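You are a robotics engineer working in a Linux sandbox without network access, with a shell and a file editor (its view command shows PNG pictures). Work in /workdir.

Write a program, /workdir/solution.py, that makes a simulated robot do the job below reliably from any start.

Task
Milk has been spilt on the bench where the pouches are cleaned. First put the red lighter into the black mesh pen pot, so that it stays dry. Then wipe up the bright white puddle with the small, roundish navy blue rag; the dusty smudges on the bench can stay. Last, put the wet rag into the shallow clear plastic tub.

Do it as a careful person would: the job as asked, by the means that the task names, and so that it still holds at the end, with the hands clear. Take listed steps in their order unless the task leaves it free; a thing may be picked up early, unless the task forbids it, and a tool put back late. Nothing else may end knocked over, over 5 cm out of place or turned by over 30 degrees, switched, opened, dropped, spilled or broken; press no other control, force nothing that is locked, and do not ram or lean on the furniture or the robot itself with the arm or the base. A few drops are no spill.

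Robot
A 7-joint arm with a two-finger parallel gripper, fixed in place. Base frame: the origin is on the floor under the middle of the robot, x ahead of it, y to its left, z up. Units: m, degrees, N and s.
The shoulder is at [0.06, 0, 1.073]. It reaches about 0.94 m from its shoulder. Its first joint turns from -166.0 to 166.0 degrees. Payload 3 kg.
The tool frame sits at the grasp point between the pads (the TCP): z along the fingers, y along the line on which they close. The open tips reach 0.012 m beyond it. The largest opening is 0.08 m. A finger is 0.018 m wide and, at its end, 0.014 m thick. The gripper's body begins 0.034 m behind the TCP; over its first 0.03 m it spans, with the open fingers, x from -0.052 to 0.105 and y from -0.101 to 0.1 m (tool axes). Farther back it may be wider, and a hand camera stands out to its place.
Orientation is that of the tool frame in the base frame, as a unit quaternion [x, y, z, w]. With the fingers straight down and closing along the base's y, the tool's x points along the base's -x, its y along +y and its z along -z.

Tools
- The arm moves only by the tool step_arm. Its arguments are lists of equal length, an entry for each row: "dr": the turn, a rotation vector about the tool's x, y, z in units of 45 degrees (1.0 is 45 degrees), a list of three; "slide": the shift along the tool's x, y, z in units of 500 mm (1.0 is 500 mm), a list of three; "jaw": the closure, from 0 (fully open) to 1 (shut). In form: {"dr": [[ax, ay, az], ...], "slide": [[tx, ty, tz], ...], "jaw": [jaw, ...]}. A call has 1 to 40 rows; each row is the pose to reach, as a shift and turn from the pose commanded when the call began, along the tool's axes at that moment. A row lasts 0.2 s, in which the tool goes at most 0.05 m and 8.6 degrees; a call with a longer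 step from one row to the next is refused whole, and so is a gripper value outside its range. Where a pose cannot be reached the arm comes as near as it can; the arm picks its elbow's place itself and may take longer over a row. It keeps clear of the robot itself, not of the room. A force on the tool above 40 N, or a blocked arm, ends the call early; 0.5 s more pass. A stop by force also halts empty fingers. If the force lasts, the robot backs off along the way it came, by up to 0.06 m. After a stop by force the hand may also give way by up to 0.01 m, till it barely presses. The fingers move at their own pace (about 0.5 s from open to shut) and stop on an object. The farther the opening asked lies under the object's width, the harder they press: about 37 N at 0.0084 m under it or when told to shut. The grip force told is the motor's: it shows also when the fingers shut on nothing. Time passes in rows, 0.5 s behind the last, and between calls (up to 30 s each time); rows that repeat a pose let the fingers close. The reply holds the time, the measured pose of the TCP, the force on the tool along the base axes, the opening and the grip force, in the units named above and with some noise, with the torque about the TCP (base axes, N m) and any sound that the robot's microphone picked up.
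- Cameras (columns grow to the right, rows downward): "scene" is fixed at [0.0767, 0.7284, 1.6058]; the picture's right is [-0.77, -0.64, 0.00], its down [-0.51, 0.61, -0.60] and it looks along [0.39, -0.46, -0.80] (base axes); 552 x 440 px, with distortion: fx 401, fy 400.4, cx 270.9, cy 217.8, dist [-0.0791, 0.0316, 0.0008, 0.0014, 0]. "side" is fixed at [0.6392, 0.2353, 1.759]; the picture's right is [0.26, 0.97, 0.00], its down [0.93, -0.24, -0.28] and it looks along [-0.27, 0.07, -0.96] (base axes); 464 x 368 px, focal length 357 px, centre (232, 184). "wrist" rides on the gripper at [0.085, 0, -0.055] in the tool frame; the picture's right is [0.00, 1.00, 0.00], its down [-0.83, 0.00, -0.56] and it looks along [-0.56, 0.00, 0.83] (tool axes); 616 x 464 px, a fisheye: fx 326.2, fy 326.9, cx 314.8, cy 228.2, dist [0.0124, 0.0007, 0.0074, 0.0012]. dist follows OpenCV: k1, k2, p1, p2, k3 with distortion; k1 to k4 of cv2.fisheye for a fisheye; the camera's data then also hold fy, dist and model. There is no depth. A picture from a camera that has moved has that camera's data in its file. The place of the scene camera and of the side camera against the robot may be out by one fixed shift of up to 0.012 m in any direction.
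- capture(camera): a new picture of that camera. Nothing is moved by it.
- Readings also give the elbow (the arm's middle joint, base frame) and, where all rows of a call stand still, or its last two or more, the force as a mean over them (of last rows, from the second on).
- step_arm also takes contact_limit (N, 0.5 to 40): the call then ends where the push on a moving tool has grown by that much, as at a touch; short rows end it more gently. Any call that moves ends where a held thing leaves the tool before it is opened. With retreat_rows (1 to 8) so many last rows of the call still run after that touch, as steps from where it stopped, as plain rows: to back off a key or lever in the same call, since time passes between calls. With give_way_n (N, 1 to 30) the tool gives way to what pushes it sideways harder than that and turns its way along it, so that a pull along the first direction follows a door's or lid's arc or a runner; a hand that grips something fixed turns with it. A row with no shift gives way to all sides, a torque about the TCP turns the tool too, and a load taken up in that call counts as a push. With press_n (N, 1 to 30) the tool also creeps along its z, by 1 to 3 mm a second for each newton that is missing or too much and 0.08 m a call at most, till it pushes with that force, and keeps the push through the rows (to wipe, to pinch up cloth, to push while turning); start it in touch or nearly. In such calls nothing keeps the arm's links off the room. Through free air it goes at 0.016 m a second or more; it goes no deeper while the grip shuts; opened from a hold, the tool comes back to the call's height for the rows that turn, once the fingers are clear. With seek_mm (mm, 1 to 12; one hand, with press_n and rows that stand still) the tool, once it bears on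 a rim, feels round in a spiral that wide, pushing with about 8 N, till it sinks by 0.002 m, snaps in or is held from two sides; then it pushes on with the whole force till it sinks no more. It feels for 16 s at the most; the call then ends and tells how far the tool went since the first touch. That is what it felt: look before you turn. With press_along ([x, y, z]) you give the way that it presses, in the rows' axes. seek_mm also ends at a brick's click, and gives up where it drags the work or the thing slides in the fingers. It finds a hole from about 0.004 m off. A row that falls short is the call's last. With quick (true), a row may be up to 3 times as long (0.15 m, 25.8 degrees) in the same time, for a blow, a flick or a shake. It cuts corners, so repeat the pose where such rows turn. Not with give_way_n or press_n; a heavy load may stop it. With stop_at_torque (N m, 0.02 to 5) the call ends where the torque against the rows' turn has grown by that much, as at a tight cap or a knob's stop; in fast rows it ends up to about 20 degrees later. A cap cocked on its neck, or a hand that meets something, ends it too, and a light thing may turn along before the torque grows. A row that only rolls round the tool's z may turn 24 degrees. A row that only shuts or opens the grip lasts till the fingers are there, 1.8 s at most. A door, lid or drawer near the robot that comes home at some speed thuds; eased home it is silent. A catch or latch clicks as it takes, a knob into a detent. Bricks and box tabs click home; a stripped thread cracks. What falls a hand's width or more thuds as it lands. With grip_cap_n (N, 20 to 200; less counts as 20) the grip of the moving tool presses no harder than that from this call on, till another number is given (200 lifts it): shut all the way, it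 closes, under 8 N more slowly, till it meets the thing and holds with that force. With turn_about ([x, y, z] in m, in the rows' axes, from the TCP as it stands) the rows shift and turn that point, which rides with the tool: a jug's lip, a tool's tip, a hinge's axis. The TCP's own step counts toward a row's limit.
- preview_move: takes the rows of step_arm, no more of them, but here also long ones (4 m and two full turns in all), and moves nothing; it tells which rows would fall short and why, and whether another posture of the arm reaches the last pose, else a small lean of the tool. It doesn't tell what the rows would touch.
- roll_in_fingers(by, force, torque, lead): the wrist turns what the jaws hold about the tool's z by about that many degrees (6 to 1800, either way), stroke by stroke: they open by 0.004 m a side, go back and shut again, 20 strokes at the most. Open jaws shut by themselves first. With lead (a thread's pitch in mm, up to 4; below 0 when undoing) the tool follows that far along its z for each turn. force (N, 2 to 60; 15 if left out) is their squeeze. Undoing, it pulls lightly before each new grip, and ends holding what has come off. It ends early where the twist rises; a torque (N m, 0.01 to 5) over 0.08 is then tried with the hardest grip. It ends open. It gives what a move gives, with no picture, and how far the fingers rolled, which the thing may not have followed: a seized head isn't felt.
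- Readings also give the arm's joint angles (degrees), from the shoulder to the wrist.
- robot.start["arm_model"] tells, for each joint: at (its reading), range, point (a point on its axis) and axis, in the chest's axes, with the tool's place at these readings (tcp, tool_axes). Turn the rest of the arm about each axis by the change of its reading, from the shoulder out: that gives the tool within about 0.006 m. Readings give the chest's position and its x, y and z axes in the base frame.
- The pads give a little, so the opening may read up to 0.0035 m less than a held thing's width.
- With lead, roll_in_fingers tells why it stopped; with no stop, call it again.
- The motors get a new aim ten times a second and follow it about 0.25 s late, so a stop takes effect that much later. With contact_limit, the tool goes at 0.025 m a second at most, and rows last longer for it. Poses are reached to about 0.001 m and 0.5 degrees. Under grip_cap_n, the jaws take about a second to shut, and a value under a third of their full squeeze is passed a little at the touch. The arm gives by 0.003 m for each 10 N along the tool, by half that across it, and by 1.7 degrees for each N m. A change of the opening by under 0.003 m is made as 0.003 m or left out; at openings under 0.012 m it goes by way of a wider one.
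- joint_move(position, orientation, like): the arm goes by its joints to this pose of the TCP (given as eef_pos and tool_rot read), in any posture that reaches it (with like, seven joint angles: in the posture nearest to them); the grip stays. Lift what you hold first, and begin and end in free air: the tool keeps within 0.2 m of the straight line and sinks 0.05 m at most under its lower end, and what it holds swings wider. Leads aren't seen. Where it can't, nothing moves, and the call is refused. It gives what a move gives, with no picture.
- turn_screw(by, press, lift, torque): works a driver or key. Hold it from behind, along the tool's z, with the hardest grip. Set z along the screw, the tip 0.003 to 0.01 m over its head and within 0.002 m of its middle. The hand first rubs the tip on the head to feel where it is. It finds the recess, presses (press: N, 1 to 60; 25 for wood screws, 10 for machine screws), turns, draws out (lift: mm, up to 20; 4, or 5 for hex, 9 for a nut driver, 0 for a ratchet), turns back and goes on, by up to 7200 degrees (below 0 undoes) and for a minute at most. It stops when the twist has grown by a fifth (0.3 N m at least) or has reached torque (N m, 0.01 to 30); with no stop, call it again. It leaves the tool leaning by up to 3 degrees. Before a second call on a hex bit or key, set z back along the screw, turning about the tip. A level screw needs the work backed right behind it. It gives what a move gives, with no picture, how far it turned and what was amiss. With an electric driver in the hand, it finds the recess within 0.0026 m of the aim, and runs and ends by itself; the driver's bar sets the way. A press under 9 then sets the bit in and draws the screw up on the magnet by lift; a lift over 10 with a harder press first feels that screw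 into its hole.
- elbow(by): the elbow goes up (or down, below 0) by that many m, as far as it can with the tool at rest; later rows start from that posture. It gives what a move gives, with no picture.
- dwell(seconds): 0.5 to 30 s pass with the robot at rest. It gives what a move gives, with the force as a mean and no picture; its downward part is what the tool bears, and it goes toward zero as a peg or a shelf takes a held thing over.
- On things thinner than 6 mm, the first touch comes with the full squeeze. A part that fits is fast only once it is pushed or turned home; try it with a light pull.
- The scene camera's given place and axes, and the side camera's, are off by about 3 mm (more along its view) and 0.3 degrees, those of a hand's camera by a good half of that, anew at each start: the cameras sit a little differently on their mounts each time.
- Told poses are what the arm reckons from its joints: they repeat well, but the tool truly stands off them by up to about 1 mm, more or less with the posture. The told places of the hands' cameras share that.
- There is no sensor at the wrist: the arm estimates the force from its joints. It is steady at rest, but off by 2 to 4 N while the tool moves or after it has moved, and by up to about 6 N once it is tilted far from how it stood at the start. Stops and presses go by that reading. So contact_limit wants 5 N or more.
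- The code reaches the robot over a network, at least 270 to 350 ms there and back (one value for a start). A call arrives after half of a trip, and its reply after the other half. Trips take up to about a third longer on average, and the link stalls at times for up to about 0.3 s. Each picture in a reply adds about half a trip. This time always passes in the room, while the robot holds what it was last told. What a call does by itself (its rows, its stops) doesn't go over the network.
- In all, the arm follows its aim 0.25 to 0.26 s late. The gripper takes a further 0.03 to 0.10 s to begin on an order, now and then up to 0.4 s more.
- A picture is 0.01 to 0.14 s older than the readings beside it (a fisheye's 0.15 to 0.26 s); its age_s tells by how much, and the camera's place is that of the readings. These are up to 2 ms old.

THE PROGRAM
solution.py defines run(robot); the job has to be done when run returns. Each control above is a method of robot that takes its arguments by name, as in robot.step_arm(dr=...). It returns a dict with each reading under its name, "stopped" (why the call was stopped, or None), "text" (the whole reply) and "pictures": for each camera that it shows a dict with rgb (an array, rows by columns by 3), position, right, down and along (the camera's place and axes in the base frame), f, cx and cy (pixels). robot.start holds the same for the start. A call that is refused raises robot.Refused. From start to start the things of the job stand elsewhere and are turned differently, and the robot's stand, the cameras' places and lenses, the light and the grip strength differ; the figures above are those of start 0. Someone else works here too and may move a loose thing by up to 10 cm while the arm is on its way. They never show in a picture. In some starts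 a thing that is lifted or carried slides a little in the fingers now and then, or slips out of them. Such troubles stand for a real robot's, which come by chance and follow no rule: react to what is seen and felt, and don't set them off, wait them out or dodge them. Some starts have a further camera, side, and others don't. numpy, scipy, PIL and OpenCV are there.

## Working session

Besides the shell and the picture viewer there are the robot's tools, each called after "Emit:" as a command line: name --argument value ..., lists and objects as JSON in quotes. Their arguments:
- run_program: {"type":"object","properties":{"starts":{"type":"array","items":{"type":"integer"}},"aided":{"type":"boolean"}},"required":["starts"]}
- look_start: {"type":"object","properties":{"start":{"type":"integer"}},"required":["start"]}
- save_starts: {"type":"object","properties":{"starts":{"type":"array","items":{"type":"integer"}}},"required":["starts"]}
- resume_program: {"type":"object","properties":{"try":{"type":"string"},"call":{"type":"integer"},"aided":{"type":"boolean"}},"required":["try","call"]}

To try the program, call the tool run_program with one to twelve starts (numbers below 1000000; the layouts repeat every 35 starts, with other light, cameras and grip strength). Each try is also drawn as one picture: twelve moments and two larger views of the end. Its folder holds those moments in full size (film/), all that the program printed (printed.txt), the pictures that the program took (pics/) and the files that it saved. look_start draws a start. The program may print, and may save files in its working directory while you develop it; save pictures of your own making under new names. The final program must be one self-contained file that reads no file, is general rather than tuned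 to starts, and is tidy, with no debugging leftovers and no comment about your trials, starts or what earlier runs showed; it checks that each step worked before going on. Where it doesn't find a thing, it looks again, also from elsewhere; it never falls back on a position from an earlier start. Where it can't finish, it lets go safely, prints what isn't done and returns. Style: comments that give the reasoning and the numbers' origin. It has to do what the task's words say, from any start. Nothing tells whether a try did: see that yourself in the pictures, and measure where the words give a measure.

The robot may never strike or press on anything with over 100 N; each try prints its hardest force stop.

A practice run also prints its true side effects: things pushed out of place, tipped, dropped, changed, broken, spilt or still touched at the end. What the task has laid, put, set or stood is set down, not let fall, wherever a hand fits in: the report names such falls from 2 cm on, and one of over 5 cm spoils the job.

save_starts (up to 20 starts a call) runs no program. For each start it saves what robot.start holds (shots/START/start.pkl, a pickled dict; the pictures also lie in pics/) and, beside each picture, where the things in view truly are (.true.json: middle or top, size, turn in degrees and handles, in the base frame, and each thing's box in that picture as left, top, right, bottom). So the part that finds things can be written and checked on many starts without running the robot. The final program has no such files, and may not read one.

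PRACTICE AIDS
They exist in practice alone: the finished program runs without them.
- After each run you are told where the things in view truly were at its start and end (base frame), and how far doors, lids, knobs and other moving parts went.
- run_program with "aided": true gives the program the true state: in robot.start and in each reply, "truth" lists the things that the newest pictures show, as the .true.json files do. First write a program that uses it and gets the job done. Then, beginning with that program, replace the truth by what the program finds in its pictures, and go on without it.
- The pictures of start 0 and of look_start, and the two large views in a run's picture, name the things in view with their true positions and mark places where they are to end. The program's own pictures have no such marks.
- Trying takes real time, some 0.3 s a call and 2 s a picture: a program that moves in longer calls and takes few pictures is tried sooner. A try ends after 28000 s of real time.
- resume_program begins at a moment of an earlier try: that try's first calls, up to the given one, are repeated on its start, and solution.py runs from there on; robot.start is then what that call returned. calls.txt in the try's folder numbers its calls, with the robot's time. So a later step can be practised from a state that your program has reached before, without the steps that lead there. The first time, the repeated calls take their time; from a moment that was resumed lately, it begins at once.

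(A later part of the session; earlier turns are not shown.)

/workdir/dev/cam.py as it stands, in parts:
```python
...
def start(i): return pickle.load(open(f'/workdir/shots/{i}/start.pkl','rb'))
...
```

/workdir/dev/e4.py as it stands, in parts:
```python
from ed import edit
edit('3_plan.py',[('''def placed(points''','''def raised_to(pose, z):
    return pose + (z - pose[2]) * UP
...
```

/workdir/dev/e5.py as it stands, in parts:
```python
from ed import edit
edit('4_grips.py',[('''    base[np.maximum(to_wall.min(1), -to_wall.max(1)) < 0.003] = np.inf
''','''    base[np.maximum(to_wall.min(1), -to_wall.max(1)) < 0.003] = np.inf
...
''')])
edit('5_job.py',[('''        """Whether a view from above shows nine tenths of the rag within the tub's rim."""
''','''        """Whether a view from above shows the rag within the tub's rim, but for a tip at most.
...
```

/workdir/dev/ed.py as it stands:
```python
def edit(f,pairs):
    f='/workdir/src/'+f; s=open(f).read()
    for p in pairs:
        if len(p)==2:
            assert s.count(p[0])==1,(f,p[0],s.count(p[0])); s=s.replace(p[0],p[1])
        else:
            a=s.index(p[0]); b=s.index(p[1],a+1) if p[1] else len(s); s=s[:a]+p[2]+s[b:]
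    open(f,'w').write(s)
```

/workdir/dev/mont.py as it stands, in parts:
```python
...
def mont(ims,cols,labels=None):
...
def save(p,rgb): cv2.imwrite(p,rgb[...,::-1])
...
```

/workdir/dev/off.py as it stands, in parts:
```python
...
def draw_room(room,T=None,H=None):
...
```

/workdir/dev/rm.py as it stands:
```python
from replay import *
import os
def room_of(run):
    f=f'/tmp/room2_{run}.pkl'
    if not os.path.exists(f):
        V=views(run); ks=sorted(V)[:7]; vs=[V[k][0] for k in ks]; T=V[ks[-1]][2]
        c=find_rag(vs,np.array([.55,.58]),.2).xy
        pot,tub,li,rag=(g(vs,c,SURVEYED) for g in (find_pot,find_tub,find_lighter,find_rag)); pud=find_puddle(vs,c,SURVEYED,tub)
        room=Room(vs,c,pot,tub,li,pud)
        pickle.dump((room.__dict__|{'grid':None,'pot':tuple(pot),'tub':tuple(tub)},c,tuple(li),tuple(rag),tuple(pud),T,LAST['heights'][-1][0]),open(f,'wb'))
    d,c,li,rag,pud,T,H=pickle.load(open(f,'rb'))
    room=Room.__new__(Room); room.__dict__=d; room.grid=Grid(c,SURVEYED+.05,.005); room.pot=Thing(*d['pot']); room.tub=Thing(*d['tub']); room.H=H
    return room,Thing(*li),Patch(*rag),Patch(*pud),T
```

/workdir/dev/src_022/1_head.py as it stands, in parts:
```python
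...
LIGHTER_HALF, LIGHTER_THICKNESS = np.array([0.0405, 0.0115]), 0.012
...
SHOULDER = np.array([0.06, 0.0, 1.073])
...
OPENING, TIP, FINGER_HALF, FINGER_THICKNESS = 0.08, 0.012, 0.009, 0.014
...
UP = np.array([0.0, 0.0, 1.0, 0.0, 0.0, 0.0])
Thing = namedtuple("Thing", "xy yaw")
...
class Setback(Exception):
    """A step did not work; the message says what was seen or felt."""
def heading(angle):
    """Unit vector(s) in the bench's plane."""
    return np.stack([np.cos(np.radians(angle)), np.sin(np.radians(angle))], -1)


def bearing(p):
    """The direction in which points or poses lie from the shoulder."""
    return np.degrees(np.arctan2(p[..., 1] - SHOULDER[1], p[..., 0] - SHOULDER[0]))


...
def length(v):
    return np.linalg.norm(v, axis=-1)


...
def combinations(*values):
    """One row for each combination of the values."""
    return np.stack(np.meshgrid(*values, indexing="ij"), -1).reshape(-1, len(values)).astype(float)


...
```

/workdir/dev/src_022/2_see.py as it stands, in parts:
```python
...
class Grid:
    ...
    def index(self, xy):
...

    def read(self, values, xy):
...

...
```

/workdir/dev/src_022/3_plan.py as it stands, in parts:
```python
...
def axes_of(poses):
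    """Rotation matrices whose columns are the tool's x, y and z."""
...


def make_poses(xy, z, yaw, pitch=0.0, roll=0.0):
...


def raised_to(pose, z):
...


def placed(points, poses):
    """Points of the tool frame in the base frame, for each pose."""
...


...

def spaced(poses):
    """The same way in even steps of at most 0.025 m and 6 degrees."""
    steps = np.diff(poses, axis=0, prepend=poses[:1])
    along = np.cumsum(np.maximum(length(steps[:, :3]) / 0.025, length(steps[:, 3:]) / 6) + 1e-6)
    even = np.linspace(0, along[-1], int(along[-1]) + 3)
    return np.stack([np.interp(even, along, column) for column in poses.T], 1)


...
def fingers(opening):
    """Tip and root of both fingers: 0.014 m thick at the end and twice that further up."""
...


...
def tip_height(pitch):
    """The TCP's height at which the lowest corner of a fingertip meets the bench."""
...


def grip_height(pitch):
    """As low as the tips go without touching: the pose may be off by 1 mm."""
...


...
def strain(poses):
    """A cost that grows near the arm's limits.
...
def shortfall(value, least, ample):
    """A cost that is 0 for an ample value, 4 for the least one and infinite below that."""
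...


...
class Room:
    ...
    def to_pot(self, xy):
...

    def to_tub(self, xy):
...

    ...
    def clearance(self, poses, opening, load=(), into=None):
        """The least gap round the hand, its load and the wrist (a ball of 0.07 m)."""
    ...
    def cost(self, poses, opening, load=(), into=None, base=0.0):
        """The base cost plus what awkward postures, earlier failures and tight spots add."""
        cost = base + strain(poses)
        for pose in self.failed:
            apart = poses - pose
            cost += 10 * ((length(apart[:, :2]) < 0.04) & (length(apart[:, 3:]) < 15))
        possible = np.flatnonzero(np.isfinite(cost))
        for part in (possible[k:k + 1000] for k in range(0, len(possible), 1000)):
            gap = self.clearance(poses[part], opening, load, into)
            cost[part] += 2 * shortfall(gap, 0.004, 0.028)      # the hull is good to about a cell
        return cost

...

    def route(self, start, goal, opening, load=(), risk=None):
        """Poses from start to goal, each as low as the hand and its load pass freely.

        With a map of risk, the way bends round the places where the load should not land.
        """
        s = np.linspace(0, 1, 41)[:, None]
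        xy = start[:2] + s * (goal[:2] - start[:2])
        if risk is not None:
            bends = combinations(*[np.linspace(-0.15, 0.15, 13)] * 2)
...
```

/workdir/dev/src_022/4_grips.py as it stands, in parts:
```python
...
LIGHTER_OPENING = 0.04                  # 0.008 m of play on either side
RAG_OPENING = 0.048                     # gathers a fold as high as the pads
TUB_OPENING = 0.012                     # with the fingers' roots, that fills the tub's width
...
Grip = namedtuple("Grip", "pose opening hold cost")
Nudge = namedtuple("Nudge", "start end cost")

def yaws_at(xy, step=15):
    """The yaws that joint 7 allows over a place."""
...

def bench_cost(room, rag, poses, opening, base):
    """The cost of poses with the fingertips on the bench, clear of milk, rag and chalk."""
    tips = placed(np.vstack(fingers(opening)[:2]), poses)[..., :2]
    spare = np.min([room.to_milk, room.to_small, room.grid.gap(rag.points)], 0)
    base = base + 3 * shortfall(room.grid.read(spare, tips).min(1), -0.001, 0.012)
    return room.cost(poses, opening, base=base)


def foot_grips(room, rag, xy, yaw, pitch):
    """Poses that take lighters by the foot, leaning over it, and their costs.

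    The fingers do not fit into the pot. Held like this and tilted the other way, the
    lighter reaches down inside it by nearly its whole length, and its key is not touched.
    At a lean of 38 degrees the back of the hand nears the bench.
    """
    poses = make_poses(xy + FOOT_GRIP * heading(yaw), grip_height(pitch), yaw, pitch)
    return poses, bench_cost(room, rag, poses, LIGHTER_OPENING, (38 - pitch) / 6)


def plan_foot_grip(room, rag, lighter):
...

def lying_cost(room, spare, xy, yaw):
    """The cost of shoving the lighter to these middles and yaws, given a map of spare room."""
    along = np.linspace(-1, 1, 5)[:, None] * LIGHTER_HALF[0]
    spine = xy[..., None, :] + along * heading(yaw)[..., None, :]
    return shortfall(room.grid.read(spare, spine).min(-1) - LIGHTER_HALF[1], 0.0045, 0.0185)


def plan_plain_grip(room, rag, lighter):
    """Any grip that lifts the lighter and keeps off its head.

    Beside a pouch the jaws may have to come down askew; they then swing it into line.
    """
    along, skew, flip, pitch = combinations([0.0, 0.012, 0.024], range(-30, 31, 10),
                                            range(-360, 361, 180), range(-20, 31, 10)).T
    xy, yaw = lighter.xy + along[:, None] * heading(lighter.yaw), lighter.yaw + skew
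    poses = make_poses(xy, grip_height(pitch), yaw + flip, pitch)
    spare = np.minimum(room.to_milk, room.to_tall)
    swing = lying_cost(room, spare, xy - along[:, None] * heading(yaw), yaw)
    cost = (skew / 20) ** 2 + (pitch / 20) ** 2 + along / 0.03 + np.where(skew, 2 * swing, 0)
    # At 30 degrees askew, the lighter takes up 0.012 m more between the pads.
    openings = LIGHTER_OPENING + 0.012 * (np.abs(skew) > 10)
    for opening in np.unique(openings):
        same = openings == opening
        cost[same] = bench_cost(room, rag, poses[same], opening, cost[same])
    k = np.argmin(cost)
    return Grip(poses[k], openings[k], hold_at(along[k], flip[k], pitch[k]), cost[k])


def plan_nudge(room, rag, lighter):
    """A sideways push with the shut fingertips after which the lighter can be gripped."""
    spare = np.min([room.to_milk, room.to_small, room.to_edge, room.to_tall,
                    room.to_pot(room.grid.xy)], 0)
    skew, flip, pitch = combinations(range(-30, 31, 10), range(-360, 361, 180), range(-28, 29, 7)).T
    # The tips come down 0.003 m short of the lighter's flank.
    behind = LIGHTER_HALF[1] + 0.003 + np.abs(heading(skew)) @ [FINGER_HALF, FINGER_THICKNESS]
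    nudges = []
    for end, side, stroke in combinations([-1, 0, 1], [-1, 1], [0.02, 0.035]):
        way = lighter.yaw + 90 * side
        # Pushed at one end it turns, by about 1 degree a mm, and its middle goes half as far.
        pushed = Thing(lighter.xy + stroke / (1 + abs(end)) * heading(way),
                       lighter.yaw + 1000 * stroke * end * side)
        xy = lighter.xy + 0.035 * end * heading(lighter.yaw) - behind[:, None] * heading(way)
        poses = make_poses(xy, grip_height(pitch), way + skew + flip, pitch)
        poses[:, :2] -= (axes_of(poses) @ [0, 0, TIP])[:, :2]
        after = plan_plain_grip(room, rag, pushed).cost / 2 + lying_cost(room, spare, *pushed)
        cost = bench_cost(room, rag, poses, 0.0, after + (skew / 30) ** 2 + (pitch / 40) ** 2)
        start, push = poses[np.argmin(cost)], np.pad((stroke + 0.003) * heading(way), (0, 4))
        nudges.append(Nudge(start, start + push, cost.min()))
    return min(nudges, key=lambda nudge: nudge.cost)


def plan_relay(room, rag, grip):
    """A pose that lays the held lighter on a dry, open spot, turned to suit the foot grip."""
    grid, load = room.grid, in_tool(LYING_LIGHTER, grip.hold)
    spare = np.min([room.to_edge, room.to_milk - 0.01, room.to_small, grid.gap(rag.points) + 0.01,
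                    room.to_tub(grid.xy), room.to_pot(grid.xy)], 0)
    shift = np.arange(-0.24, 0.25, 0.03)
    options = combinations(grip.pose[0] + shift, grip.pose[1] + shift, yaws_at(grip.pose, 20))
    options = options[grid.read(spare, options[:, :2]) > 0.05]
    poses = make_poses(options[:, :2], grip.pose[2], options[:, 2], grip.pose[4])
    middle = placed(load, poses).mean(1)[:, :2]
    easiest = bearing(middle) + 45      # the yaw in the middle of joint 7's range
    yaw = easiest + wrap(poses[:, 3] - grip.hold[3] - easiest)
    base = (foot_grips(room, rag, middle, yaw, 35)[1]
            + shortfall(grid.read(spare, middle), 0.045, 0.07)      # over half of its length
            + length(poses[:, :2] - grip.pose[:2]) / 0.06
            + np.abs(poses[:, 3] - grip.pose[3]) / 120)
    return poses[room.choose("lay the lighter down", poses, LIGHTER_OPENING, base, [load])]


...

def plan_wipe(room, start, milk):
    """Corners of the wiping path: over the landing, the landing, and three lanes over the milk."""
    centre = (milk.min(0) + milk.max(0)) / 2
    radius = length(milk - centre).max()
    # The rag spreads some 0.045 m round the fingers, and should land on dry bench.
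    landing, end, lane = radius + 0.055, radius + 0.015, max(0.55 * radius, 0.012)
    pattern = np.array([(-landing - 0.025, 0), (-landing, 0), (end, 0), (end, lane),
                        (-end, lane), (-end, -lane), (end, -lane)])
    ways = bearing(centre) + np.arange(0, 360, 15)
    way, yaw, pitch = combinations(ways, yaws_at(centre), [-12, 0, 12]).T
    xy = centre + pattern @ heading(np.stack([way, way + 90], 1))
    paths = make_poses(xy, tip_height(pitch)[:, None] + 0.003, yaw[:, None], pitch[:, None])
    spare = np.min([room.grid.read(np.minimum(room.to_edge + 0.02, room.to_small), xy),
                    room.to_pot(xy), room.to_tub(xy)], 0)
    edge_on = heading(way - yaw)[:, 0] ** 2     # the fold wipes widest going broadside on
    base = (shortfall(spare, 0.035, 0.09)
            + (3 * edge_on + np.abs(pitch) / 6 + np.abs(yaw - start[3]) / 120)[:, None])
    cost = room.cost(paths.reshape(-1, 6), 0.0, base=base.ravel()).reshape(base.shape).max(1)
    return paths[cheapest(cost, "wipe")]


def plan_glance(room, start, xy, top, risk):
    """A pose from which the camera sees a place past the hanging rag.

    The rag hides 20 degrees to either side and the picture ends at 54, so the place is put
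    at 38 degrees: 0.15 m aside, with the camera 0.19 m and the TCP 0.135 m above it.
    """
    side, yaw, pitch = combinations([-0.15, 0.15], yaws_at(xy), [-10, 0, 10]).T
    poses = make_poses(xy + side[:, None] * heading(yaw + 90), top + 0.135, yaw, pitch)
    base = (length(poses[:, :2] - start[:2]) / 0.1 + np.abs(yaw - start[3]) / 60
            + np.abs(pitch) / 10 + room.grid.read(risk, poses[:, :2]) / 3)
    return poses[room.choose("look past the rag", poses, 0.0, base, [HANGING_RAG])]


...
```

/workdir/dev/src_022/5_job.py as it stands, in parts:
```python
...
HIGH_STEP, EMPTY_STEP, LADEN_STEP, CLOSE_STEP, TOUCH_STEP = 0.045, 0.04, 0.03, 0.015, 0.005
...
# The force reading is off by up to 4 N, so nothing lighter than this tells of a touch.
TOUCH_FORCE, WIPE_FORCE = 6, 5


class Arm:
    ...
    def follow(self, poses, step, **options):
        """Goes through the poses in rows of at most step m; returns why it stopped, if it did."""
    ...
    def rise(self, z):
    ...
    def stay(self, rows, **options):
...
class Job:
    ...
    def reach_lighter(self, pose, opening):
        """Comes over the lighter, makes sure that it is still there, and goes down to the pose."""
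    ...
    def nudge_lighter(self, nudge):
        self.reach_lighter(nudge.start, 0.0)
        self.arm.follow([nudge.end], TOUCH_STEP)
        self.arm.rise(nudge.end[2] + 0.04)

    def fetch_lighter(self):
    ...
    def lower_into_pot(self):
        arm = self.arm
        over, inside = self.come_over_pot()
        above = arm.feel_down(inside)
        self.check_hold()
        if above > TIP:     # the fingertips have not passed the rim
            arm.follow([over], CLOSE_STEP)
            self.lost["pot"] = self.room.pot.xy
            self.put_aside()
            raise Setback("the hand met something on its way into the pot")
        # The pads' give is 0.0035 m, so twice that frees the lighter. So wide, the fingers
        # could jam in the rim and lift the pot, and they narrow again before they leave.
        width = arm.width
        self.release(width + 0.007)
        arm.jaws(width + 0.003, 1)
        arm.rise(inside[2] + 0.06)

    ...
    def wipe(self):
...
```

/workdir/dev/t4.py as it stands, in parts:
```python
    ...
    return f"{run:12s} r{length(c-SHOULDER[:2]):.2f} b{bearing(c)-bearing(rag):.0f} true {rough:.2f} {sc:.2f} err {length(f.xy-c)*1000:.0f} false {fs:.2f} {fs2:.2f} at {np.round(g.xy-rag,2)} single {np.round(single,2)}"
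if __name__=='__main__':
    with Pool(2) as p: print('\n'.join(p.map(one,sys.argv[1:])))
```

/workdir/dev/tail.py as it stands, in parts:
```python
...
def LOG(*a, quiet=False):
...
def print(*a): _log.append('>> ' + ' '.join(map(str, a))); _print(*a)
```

```bash
cd /workdir/dev; cat > e7.py <<'EOF'
from ed import edit
edit('3_plan.py',[
('''def spaced(poses):
    """The same way in even steps of at most 0.025 m and 6 degrees."""''','''def spaced(poses, step=0.025):
    """The same way in even steps of at most that length and 6 degrees."""'''),
("length(steps[:, :3]) / 0.025,","length(steps[:, :3]) / step,"),
('''    def route(self, start''','''    def best_stroke(self, strokes, base):
        """The cheapest stroke of the shut hand, each given by its corners, and its cost.

        A stroke costs as much as its worst pose. The hand is wide, so that pose may well
        lie between two corners that are both free.
        """
        corners = self.cost(strokes.reshape(-1, 6), 0.0, base=np.repeat(base, strokes.shape[1]))
        corners = corners.reshape(len(strokes), -1).max(1)
        cost = np.full(len(strokes), np.inf)
        for k in np.argsort(corners):
            if corners[k] >= cost.min():
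                break
            cost[k] = max(corners[k], base[k] + self.cost(spaced(strokes[k], 0.01), 0.0).max())
        return strokes[np.argmin(cost)], cost.min()

    def route(self, start'''),
])
edit('4_grips.py',[
('Nudge = namedtuple("Nudge", "start end cost")','Nudge = namedtuple("Nudge", "start end on_top cost")'),
('def bench_cost','def foot_grips','''def tip_cost(room, rag, poses, opening):
    """The cost of standing the fingertips on the bench near the milk, the rag or chalk."""
    tips = placed(np.vstack(fingers(opening)[:2]), poses)[..., :2]
    spare = np.min([room.to_milk, room.to_small, room.grid.gap(rag.points)], 0)
    return 3 * shortfall(room.grid.read(spare, tips).min(1), -0.001, 0.012)


'''),
("    return poses, bench_cost(room, rag, poses, LIGHTER_OPENING, (38 - pitch) / 6)\n",
 "    base = (38 - pitch) / 6 + tip_cost(room, rag, poses, LIGHTER_OPENING)\n    return poses, room.cost(poses, LIGHTER_OPENING, base=base)\n"),
('def lying_cost','def plan_plain_grip','''def gap_round(room, spare, xy, yaw):
    """The least spare room, by the given map, round lighters with these middles and yaws."""
    along = np.linspace(-1, 1, 5)[:, None] * LIGHTER_HALF[0]
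    spine = xy[..., None, :] + along * heading(yaw)[..., None, :]
    return room.grid.read(spare, spine).min(-1) - LIGHTER_HALF[1]


'''),
("    swing = lying_cost(room, spare, xy - along[:, None] * heading(yaw), yaw)\n",
 "    swing = shortfall(gap_round(room, spare, xy - along[:, None] * heading(yaw), yaw), *SHOVE_GAP)\n"),
("        cost[same] = bench_cost(room, rag, poses[same], opening, cost[same])\n",
 "        cost[same] += tip_cost(room, rag, poses[same], opening)\n        cost[same] = room.cost(poses[same], opening, base=cost[same])\n"),
("RAG_OPENING = 0.048 ","SHOVE_GAP = 0.0045, 0.0185              # the least and an ample gap round a lighter that is shoved\nRAG_OPENING = 0.048 "),
('def plan_nudge','def plan_relay','''def pushes(lighter):
    """Ways to push its flank: the hand's poses, their costs, its shift, and the pushed lighter."""
    skew, flip, pitch = combinations(range(-30, 31, 10), range(-360, 361, 180), range(-28, 29, 7)).T
    # The tips come down 0.003 m short of the flank.
    behind = LIGHTER_HALF[1] + 0.003 + np.abs(heading(skew)) @ [FINGER_HALF, FINGER_THICKNESS]
    for end, side, stroke in combinations([-1, 0, 1], [-1, 1], [0.02, 0.035]):
        way = lighter.yaw + 90 * side
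        xy = lighter.xy + 0.035 * end * heading(lighter.yaw) - behind[:, None] * heading(way)
        poses = make_poses(xy, grip_height(pitch), way + skew + flip, pitch)
        poses[:, :2] -= (axes_of(poses) @ [0, 0, TIP])[:, :2]
        # Pushed at one end it turns, by about 1 degree a mm, and its middle goes half as far.
        pushed = Thing(lighter.xy + stroke / (1 + abs(end)) * heading(way),
                       lighter.yaw + 1000 * stroke * end * side)
        yield poses, (skew / 30) ** 2 + (pitch / 40) ** 2, (stroke + 0.003) * heading(way), pushed


def drags(lighter):
    """The same for dragging it with the fingertips on its body, which needs no room behind it.

    Leaning by over 20 degrees, they hold it better than the bench does.
    """
    along, yaw, pitch = combinations([0, 0.012, 0.024], yaws_at(lighter.xy, 10), [-28, 22, 35]).T
    xy = lighter.xy + along[:, None] * heading(lighter.yaw)
    poses = make_poses(xy, tip_height(pitch) + LIGHTER_THICKNESS, yaw, pitch)
    x, _, z = np.moveaxis(axes_of(poses), -1, 0)
    poses[:, :2] -= (TIP * z - FINGER_HALF * np.sign(pitch)[:, None] * x)[:, :2]    # the low edge
    for way, stroke in combinations(range(0, 360, 30), [0.02, 0.045, 0.07]):
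        shift = stroke * heading(lighter.yaw + way)
        yield poses, 1 + along / 0.03 + stroke / 0.07, shift, Thing(lighter.xy + shift, lighter.yaw)


def plan_nudge(room, rag, lighter):
    """A push or a drag with the shut fingertips after which the lighter can be gripped.

    Where no single one does that, the best is the one that takes it furthest into the open.
    """
    tall = np.minimum(room.to_tall, room.to_pot(room.grid.xy))
    spare = np.min([tall, room.to_milk, room.to_small, room.to_edge, room.to_tub(room.grid.xy)], 0)
    best = Nudge(None, None, False, np.inf)
    for kind in (pushes, drags):
        for poses, base, shift, moved in kind(lighter):
            gaps = gap_round(room, spare, *(np.linspace(a, b, 6) for a, b in zip(lighter, moved)))
            base = base + shortfall(gaps[-1], *SHOVE_GAP)
            if gaps.min() < min(gaps[0] - 0.001, SHOVE_GAP[0]) or base.min() >= best.cost:
                continue
            hemmed_in = 16 - room.grid.read(tall, moved.xy)[0].clip(0, 0.1) / 0.01
            base += min(plan_plain_grip(room, rag, moved).cost / 2, hemmed_in)
            strokes = np.stack([poses, poses + np.pad(shift, (0, 4))], 1)
            stroke, cost = room.best_stroke(strokes, base + tip_cost(room, rag, poses, 0.0))
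            if cost < best.cost:
                best = Nudge(*stroke, kind is drags, cost)
    return best


'''),
('def plan_wipe','def plan_glance','''def plan_wipe(room, start, milk):
    """Corners of the wiping stroke: over the landing, the landing, and three lanes over the milk.

    In a tight spot the lanes are drawn together and towards the open side; what they then
    miss is left to the next wipe.
    """
    grid, centre = room.grid, (milk.min(0) + milk.max(0)) / 2
    radius = length(milk - centre).max()
    # The rag spreads some 0.045 m round the fingers, and should land on dry bench.
    landing, end, lane = radius + 0.055, radius + 0.015, max(0.55 * radius, 0.012)
    pattern = np.array([(-landing - 0.025, 0), (-landing, 0), (end, 0), (end, lane),
                        (-end, lane), (-end, -lane), (end, -lane)])
    spare = np.min([room.to_edge + 0.02, room.to_tall + 0.01, room.to_small,
                    room.to_pot(grid.xy), room.to_tub(grid.xy)], 0)
    ways = bearing(centre) + np.arange(0, 360, 15)
    aside = max(0.025 * heading(ways), key=lambda shift: grid.read(spare, centre + shift)[0])
    way, yaw, pitch, tight = combinations(ways, yaws_at(centre), [-12, 0, 12], [0, 0.5, 1]).T
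    xy = pattern @ heading(np.stack([way, way + 90], 1))
    xy += centre + tight[:, None, None] * (aside - 0.4 * xy)
    strokes = make_poses(xy, tip_height(pitch)[:, None] + 0.003, yaw[:, None], pitch[:, None])
    gap = grid.read(spare, np.linspace(xy[:, :-1], xy[:, 1:], 9)).min((0, 2))
    edge_on = heading(way - yaw)[:, 0] ** 2     # the fold wipes widest going broadside on
    stroke, cost = room.best_stroke(strokes, shortfall(gap, 0.035, 0.09) + 3 * edge_on + 6 * tight
                                    + np.abs(pitch) / 6 + np.abs(yaw - start[3]) / 120)
    LOG("wipe", cost, stroke[1], stroke[2, :2] - stroke[1, :2])
    if not np.isfinite(cost):
        raise Setback("found no room for the hand to wipe")
    return stroke


'''),
])
edit('5_job.py',[
('''        self.reach_lighter(nudge.start, 0.0)
        self.arm.follow([nudge.end], TOUCH_STEP)
        self.arm.rise(nudge.end[2] + 0.04)
''','''        arm = self.arm
        if nudge.on_top:
            self.reach_lighter(nudge.start + 0.013 * UP, 0.0)   # it may lie on its narrow side
            arm.stay(7, press_n=DRAG_FORCE)
            arm.follow([raised_to(nudge.end, arm.pose[2])], TOUCH_STEP, press_n=DRAG_FORCE)
        else:
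            self.reach_lighter(nudge.start, 0.0)
            arm.follow([nudge.end], TOUCH_STEP)
        arm.rise(nudge.end[2] + 0.04)
'''),
("TOUCH_FORCE, WIPE_FORCE = 6, 5\n","TOUCH_FORCE, WIPE_FORCE = 6, 5\nDRAG_FORCE = 8      # with the hand leaning, the reading may be off by 6 N\n"),
])
EOF
python e7.py; grep -n "bench_cost\|lying_cost" ../src/*.py; cat > u5.py <<'EOF'
from rm import *
VERB[0]=1
for run in ('023_start29','023_start27','023_start24','018_start75','018_start81'):
    room,li,rag,pud,T=room_of(run); print(run)
    t=time.time(); print(plan_plain_grip(room,rag,li).cost, plan_nudge(room,rag,li), time.time()-t)
    t=time.time(); s=plan_wipe(room,np.r_[rag.xy,.9,50,0,0],pud.points); print(time.time()-t, room.clearance(spaced(s,.005),0.003).min())
EOF
python u5.py
```

```text
023_start29
inf Nudge(start=array([  0.3992,   0.6726,   0.7868,  47.3743, -28.    ,   0.    ]), end=array([  0.4344,   0.6122,   0.7868,  47.3743, -28.    ,   0.    ]), on_top=True, cost=np.float64(5.394657871361418)) 3.20403790473938
    wipe 0.17215712918227918 [ 0.1879  0.6722  0.775  70.6589  0.      0.    ] [ 0.1547 -0.0543]
4.448715925216675 0.03709519940613347
    mount 428 [1.0343 1.8468 0.6644] [-0.0619  0.0015  0.1763] 0.002 0.0005989965186657873
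    pot Thing(xy=array([0.4373, 0.5071]), yaw=0.0) 0.5897473096847534
    tub Thing(xy=array([0.6858, 0.4141]), yaw=164.0) 0.7160580158233643
023_start27
17.865448832757913 Nudge(start=array([  0.4083,   0.7148,   0.7868,  59.0332, -28.    ,   0.    ]), end=array([  0.3404,   0.7318,   0.7868,  59.0332, -28.    ,   0.    ]), on_top=True, cost=np.float64(6.577985976637734)) 1.131425380706787
    wipe 5.29716298809074 [ 0.2716  0.6386  0.775  64.8742  0.      0.    ] [0.1263 0.0108]
3.251361131668091 0.017854544097747012
    mount 396 [0.8432 1.763  4.5433] [ 0.1348 -0.2131 -0.161 ] 0.002 0.000457311302083208
    pot Thing(xy=array([0.3526, 0.5766]), yaw=0.0) 0.6061955690383911
    tub Thing(xy=array([0.6281, 0.4796]), yaw=121.0) 0.763886034488678
023_start24
2.509040531699234 Nudge(start=array([  0.4449,   0.6196,   0.7762, 172.6501, -21.    ,   0.    ]), end=array([  0.4245,   0.6302,   0.7762, 172.6501, -21.    ,   0.    ]), on_top=False, cost=np.float64(3.229864532148041)) 2.67234206199646
    wipe 6.851931814150929 [ 0.2142  0.7492  0.775  72.4519  0.      0.    ] [ 0.0938 -0.0297]
3.3022685050964355 0.025617290510941616
    mount 693 [2.0473 1.1884 2.0828] [-0.0059  0.1744 -0.2028] 0.003 0.0005309932034240844
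    pot Thing(xy=array([0.3975, 0.4031]), yaw=0.0) 0.6832205057144165
    tub Thing(xy=array([0.607 , 0.2776]), yaw=101.0) 0.7492268681526184
018_start75
13.741763607497512 Nudge(start=array([  0.3143,   0.6651,   0.7868,  64.0942, -28.    ,   0.    ]), end=array([  0.3283,   0.5965,   0.7868,  64.0942, -28.    ,   0.    ]), on_top=True, cost=np.float64(3.1204758792259173)) 2.862258195877075
    wipe 0.02897726166496876 [ 0.285   0.5703  0.775  46.5227  0.      0.    ] [-0.1149  0.109 ]
3.872117757797241 0.028888509953980544
    mount 548 [2.7832 1.9997 3.0715] [ 0.0259 -0.1244 -0.0705] 0.002 0.0006135801287242526
    pot Thing(xy=array([0.4528, 0.4511]), yaw=0.0) 0.6202310919761658
    tub Thing(xy=array([0.6133, 0.3146]), yaw=5.0) 0.6590828895568848
018_start81
8.039074630576259 Nudge(start=array([  0.4087,   0.6312,   0.7756,  67.1251, -14.    ,   0.    ]), end=array([  0.4135,   0.5935,   0.7756,  67.1251, -14.    ,   0.    ]), on_top=False, cost=np.float64(1.9697195160286367)) 1.7976465225219727
    wipe 0.2954347535267303 [ 0.2203  0.6151  0.775  81.6503  0.      0.    ] [ 0.1583 -0.0232]
4.007299423217773 0.027285853596500365
```

```bash
cd /workdir/dev; cat > e8.py <<'EOF'
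from ed import edit
edit('4_grips.py',[
('''            base = base + shortfall(gaps[-1], *SHOVE_GAP)
            if gaps.min() < min(gaps[0] - 0.001, SHOVE_GAP[0]) or base.min() >= best.cost:
                continue
''','''            # It may start in a tight spot, but should not end in one or pass a tighter one.
            gap = gaps[gaps < gaps[0] - 0.001].min(initial=gaps[-1])
            base = base + 2 * shortfall(gap, *SHOVE_GAP)
            if base.min() >= best.cost:
                continue
''')])
EOF
python e8.py; cat > mcl2.py <<'EOF'
from rm import *
from multiprocessing import Pool
U=np.array([.79,-.61]); Vv=np.array([.61,.79])
def outcome(L,m):
    d=(m.end-m.start)[:2]
    if m.on_top: return Thing(L.xy+d,L.yaw)
    return min(((length(s-d)+length(p[:,:2]-m.start[:2]).min(),o) for p,b,s,o in pushes(L)),key=lambda x:x[0])[1]
def solve(room,rag,L):
    seq=''
    for i in range(5):
        f=plan_foot_grip(room,rag,L)
        if f.cost<7: return seq+'f'
        o=plan_plain_grip(room,rag,L)
        if o.cost>4: o=min(o,plan_nudge(room,rag,L),key=lambda p:p.cost)
        if f.cost<=o.cost+5: return seq+('f' if np.isfinite(f.cost) else 'X')
        if isinstance(o,Grip): return seq+'g'
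        seq+='d' if o.on_top else 'p'; L=outcome(L,o)
    return seq+'X'
def one(run):
    room,li,rag,pud,T=room_of(run); rng=np.random.default_rng(1); g=room.grid; t0=time.time()
    im=np.ascontiguousarray(cv2.resize(np.rot90(draw_room(room,T,room.H),-1),None,fx=3,fy=3,interpolation=0))
    tall=np.minimum(room.to_tall,room.to_pot(g.xy))
    spare=np.min([room.to_small,room.to_edge,tall,g.gap(rag.points)],0); n={}
    while time.time()-t0<260:
        L=Thing(rag.xy+rng.uniform(-.25,-.09)*U+rng.uniform(-.22,-.04)*Vv+rng.uniform(.05,.1)*heading(rng.uniform(0,360)),rng.uniform(-180,180))
        sp=L.xy+np.linspace(-1,1,5)[:,None]*.04*heading(L.yaw)
        if g.read(spare,sp).min()<.014 or g.read(tall,sp).min()>.045: continue
        k=solve(room,rag,L); n[k]=n.get(k,0)+1
        p=(g.index(sp[[0,-1]])[:,::-1]*6+3).astype(int); c=(255,0,0) if 'X' in k else [(0,255,0),(255,255,0),(255,140,0),(255,0,255),(255,0,255)][len(k)-1]
        cv2.line(im,tuple(p[0]),tuple(p[1]),c,1+('X' in k)); cv2.circle(im,tuple(p[0]),3,c,-1)
        if 'X' in k: print(run,k,L.xy,round(L.yaw),round(g.read(tall,sp).min()-.0115,3))
    print(run,n)
    return np.rot90(im)[420:1120,150:900]
if __name__=='__main__':
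  with Pool(2) as p: o=p.map(one,sys.argv[1:])
  save('a.png',mont([np.ascontiguousarray(i) for i in o],2,sys.argv[1:]))
EOF
OMP_NUM_THREADS=1 python mcl2.py 023_start29 023_start27 023_start24 018_start81
```

```text
(no output)
```

View /workdir/dev/a.png

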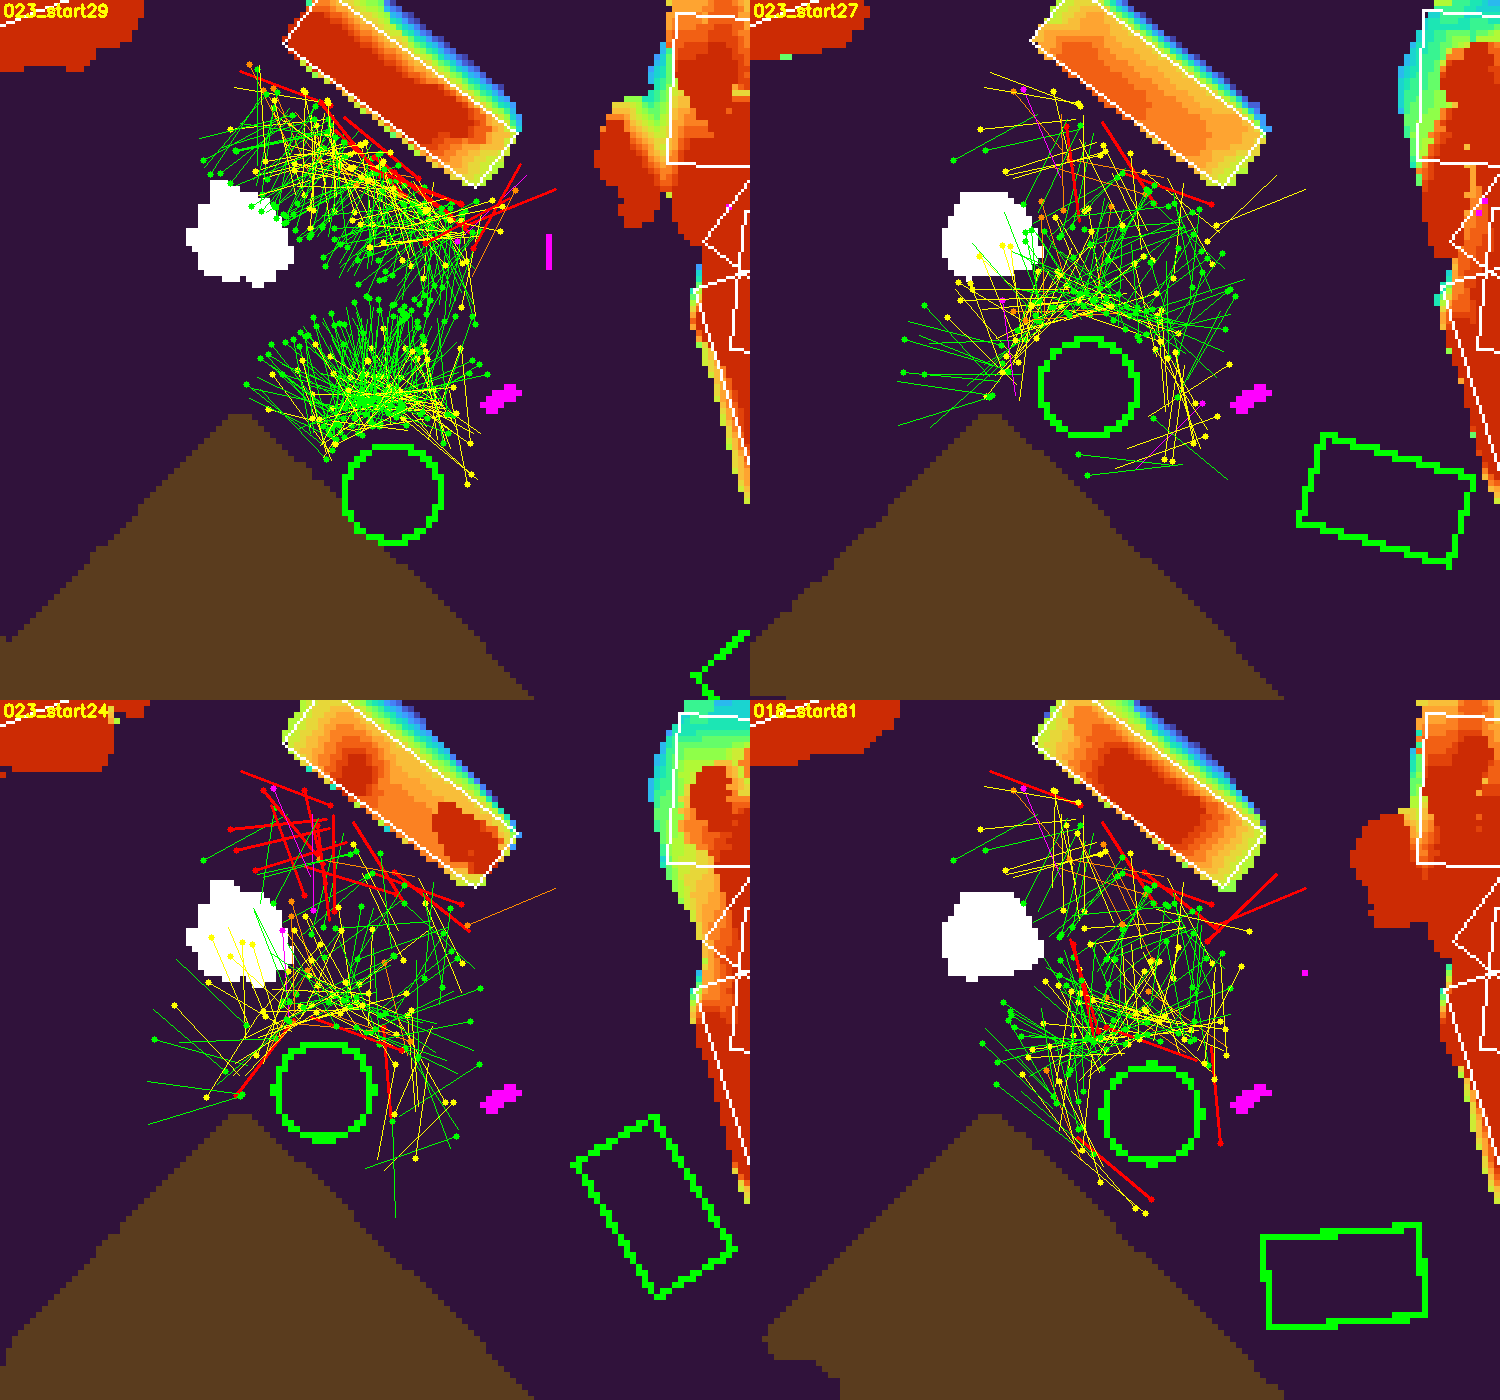

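```bash
cd /workdir/dev; cat > u6.py <<'EOF'
from mcl2 import *
run=sys.argv[1]
room,li,rag,pud,T=room_of(run); rng=np.random.default_rng(1); g=room.grid; t0=time.time()
tall=np.minimum(room.to_tall,room.to_pot(g.xy))
spare=np.min([room.to_small,room.to_edge,tall,g.gap(rag.points)],0); n={}; F=[]
while time.time()-t0<float(sys.argv[2]):
    L=Thing(rag.xy+rng.uniform(-.25,-.09)*U+rng.uniform(-.22,-.04)*Vv+rng.uniform(.05,.1)*heading(rng.uniform(0,360)),rng.uniform(-180,180))
    sp=L.xy+np.linspace(-1,1,5)[:,None]*.04*heading(L.yaw)
    if g.read(spare,sp).min()<.014 or g.read(tall,sp).min()>.045: continue
    k=solve(room,rag,L); n[k]=n.get(k,0)+1
    if 'X' in k:
        p=next(drags(L))[0]; ok=np.isfinite(strain(p)); c=room.clearance(p,0.); F.append(tuple(L))
        print(k,L.xy,round(L.yaw),'gap',round(g.read(tall,sp).min()-.0115,3),'reach',length(L.xy-SHOULDER[:2]).round(3),ok.sum(),c[ok].max().round(4),p[ok][c[ok].argmax()][3:5])
print(n); pickle.dump(F,open(f'/tmp/F_{run}.pkl','wb'))
EOF
export OMP_NUM_THREADS=1; python u6.py 023_start24 240 > /tmp/o1 & python u6.py 018_start81 240 > /tmp/o2; wait; cat /tmp/o1 /tmp/o2
```

```text
pX [0.3982 0.7665] 122 gap 0.003 reach 0.838 60 -0.0007 [ 51.1913 -28.    ]
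X [0.4053 0.5889] -86 gap 0.003 reach 0.683 230 0.0013 [-5.3897 35.    ]
X [0.3039 0.604 ] 52 gap 0.004 reach 0.651 238 0.003 [133.0142  35.    ]
dddddX [0.3452 0.7874] -77 gap 0.007 reach 0.837 77 0.0252 [ 35.0906 -28.    ]
X [0.4427 0.7336] -38 gap 0.016 reach 0.827 80 0.0019 [ 87.4498 -28.    ]
X [0.4298 0.7452] 161 gap 0.006 reach 0.832 73 0.0028 [ 48.6077 -28.    ]
dddddX [0.3147 0.7985] 6 gap 0.015 reach 0.838 61 0.0227 [ 57.3103 -28.    ]
dddddX [0.3611 0.7659] 91 gap 0.008 reach 0.823 73 0.019 [ 43.5387 -28.    ]
ddpddX [0.3279 0.7957] -50 gap 0.028 reach 0.84 71 0.0231 [ 46.3902 -28.    ]
dddddX [0.3744 0.7517] 164 gap 0.029 reach 0.815 89 0.0245 [ 32.303 -28.   ]
dddddX [0.3184 0.7857] 13 gap 0.019 reach 0.827 72 0.0313 [ 46.7961 -28.    ]
dddddX [0.3336 0.7717] 18 gap 0.02 reach 0.819 79 0.0316 [ 35.481 -28.   ]
dddddX [0.352  0.7577] -82 gap 0.023 reach 0.812 104 0.024 [ 33.9203 -28.    ]
{'pg': 4, 'ddpg': 2, 'pX': 1, 'dg': 25, 'X': 4, 'g': 25, 'dddddX': 7, 'f': 6, 'dpg': 4, 'ddg': 2, 'df': 7, 'ddpddX': 1, 'pf': 1}
pX [0.4331 0.6605] 122 gap 0.003 reach 0.759 144 -0.0004 [ 45.5389 -28.    ]
X [0.4776 0.6276] -38 gap 0.014 reach 0.754 151 0.0024 [121.3603 -28.    ]
X [0.4216 0.4055] 140 gap 0.004 reach 0.543 240 0.003 [203.2765  35.    ]
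X [0.4647 0.6392] 161 gap 0.004 reach 0.757 152 0.0031 [ 52.6611 -28.    ]
X [0.5437 0.6236] 22 gap 0.012 reach 0.789 107 0.0009 [ 77.2008 -28.    ]
X [0.3558 0.7221] 159 gap 0.005 reach 0.78 131 0.0034 [ 62.7245 -28.    ]
ddpdpX [0.3966 0.5581] 107 gap 0.03 reach 0.652 238 0.0371 [163.9045  35.    ]
X [0.4521 0.5092] -20 gap 0.003 reach 0.643 243 0.0035 [97.4051 35.    ]
pppppX [0.5275 0.6226] 44 gap 0.006 reach 0.779 120 -0.0029 [ 58.0946 -28.    ]
dddddX [0.3961 0.553 ] -78 gap 0.028 reach 0.647 243 0.0403 [163.7116  35.    ]
{'g': 34, 'pX': 1, 'dpg': 5, 'f': 14, 'dg': 35, 'X': 6, 'pg': 2, 'pf': 2, 'dpf': 1, 'df': 3, 'ddg': 2, 'ddpdpX': 1, 'dddg': 1, 'pppppX': 1, 'dddddX': 1}
```

```bash
cd /workdir/dev; cat > e9.py <<'EOF'
from ed import edit
edit('4_grips.py',[
('''    best = Nudge(None, None, False, np.inf)
''','''    # How far it has to slide from each cell to where the hand's half width is free round it.
    passable = gap_round(room, spare, grid.xy, lighter.yaw) > SHOVE_GAP[0]
    reached, to_open = passable & (tall > 0.115), np.zeros_like(tall)
    for _ in range(40):
        to_open += grid.cell * ~reached
        reached = ndimage.binary_dilation(reached, np.ones((3, 3)), mask=passable)
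    best = Nudge(None, None, False, np.inf)
'''),
('''    tall = np.minimum(room.to_tall, room.to_pot(room.grid.xy))
    spare = np.min([tall, room.to_milk, room.to_small, room.to_edge, room.to_tub(room.grid.xy)], 0)
''','''    grid = room.grid
    tall = np.minimum(room.to_tall, room.to_pot(grid.xy))
    spare = np.min([tall, room.to_milk, room.to_small, room.to_edge, room.to_tub(grid.xy)], 0)
'''),
("hemmed_in = 16 - room.grid.read(tall, moved.xy)[0].clip(0, 0.1) / 0.01","hemmed_in = 6 + grid.read(to_open, moved.xy)[0] / 0.005"),
("the best is the one that takes it furthest into the open.","the best is the one that takes it nearest to open bench."),
])
edit('3_plan.py',[
("            cost[part] += 2 * shortfall(gap, 0.004, 0.028)      # the hull is good to about a cell\n",
"""            # The hull is good to about a cell, so a gap of under 0.004 m is a last resort.
            cost[part] += (2 * shortfall(np.maximum(gap, 0.004), 0.004, 0.028)
                           + 10 * np.sqrt(shortfall(gap, 0.0005, 0.004)))
""")])
EOF
python e9.py; export OMP_NUM_THREADS=1; python u6.py 023_start24 270 > /tmp/o1 & python u6.py 018_start81 270 > /tmp/o2; wait; cat /tmp/o1 /tmp/o2
```

```text
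pX [0.3982 0.7665] 122 gap 0.003 reach 0.838 60 -0.0007 [ 51.1913 -28.    ]
dddddX [0.3452 0.7874] -77 gap 0.007 reach 0.837 77 0.0252 [ 35.0906 -28.    ]
dddddX [0.3147 0.7985] 6 gap 0.015 reach 0.838 61 0.0227 [ 57.3103 -28.    ]
dddddX [0.3611 0.7659] 91 gap 0.008 reach 0.823 73 0.019 [ 43.5387 -28.    ]
pdpddX [0.3279 0.7957] -50 gap 0.028 reach 0.84 71 0.0231 [ 46.3902 -28.    ]
dddddX [0.3744 0.7517] 164 gap 0.029 reach 0.815 89 0.0245 [ 32.303 -28.   ]
dddddX [0.3184 0.7857] 13 gap 0.019 reach 0.827 72 0.0313 [ 46.7961 -28.    ]
dddddX [0.3336 0.7717] 18 gap 0.02 reach 0.819 79 0.0316 [ 35.481 -28.   ]
dddddX [0.352  0.7577] -82 gap 0.023 reach 0.812 104 0.024 [ 33.9203 -28.    ]
dpdddX [0.3209 0.8281] 159 gap 0.004 reach 0.868 20 0.0016 [ 67.5128 -28.    ]
{'pg': 5, 'ddpg': 2, 'pX': 1, 'dg': 29, 'g': 27, 'dddddX': 7, 'f': 9, 'dpg': 4, 'ddg': 3, 'df': 6, 'pdpddX': 1, 'dpppg': 1, 'pf': 1, 'dpdddX': 1}
pX [0.4331 0.6605] 122 gap 0.003 reach 0.759 144 -0.0004 [ 45.5389 -28.    ]
ddpdpX [0.3966 0.5581] 107 gap 0.03 reach 0.652 238 0.0371 [163.9045  35.    ]
dddddX [0.3961 0.553 ] -78 gap 0.028 reach 0.647 243 0.0403 [163.7116  35.    ]
{'g': 39, 'pX': 1, 'dpg': 5, 'f': 16, 'dg': 40, 'dppdg': 1, 'df': 7, 'pg': 2, 'pf': 2, 'dpf': 1, 'ddg': 2, 'ddpdpX': 1, 'dddg': 1, 'pdpg': 1, 'dddddX': 1}
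```

```bash
cd /workdir/dev; cat > u7.py <<'EOF'
from mcl2 import *
for run,Ls in (('023_start24',[(.3452,.7874,-77),(.3336,.7717,18),(.3744,.7517,164)]),('018_start81',[(.3961,.553,-78)])):
    room,li,rag,pud,T=room_of(run); print(run,pud.xy,room.pot)
    for x,y,a in Ls:
        L=Thing(np.array([x,y]),a)
        for i in range(4):
            n=plan_nudge(room,rag,L); print('  ',L.xy,L.yaw,length(L.xy-SHOULDER[:2]).round(3),round(plan_foot_grip(room,rag,L).cost,1),round(plan_plain_grip(room,rag,L).cost,1),round(n.cost,1),n.start[3:5]); L=outcome(L,n)
        print()
EOF
python u7.py
```

```text
023_start24 [0.2828 0.7049] Thing(xy=array([0.3526, 0.5766]), yaw=0.0)
   [0.3452 0.7874] -77 0.837 inf inf 6.8 [ 45.0894 -28.    ]
   [0.3394 0.7683] -77 0.817 inf 8.9 6.2 [ 35.0182 -28.    ]
   [0.353  0.7536] -77 0.809 inf 8.3 6.4 [ 43.7556 -28.    ]
   [0.3394 0.7683] -77 0.817 inf 8.9 6.2 [ 35.0182 -28.    ]

   [0.3336 0.7717] 18 0.819 inf 8.0 5.9 [ 45.4784 -28.    ]
   [0.3187 0.7851] 18 0.827 inf 5.8 3.9 [ 46.7595 -28.    ]
   [0.2992 0.7892] 18 0.825 inf 4.6 4.1 [ 68.1409 -28.    ]
   [0.2802 0.7831] 18 0.813 inf 4.2 4.2 [ 69.297 -28.   ]

   [0.3744 0.7517] 164 0.815 inf inf 9.3 [ 42.3028 -28.    ]
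   [0.3792 0.7323] 164 0.799 inf 11.4 10.6 [ 41.4455 -28.    ]
   [0.3653 0.7467] 164 0.807 inf 14.3 9.4 [ 42.7585 -28.    ]
   [0.3792 0.7323] 164 0.799 inf 11.4 10.6 [ 41.4455 -28.    ]

018_start81 [0.3176 0.599 ] Thing(xy=array([0.4528, 0.4511]), yaw=0.0)
   [0.3961 0.553 ] -78 0.647 inf 4.4 3.3 [173.7098  35.    ]
   [0.4023 0.572 ] -78 0.667 inf 4.0 3.7 [164.105  35.   ]
   [0.4064 0.5525] -78 0.652 inf 4.3 3.7 [162.9088  35.    ]
   [0.4023 0.572 ] -78 0.667 inf 4.0 3.7 [164.105  35.   ]
```

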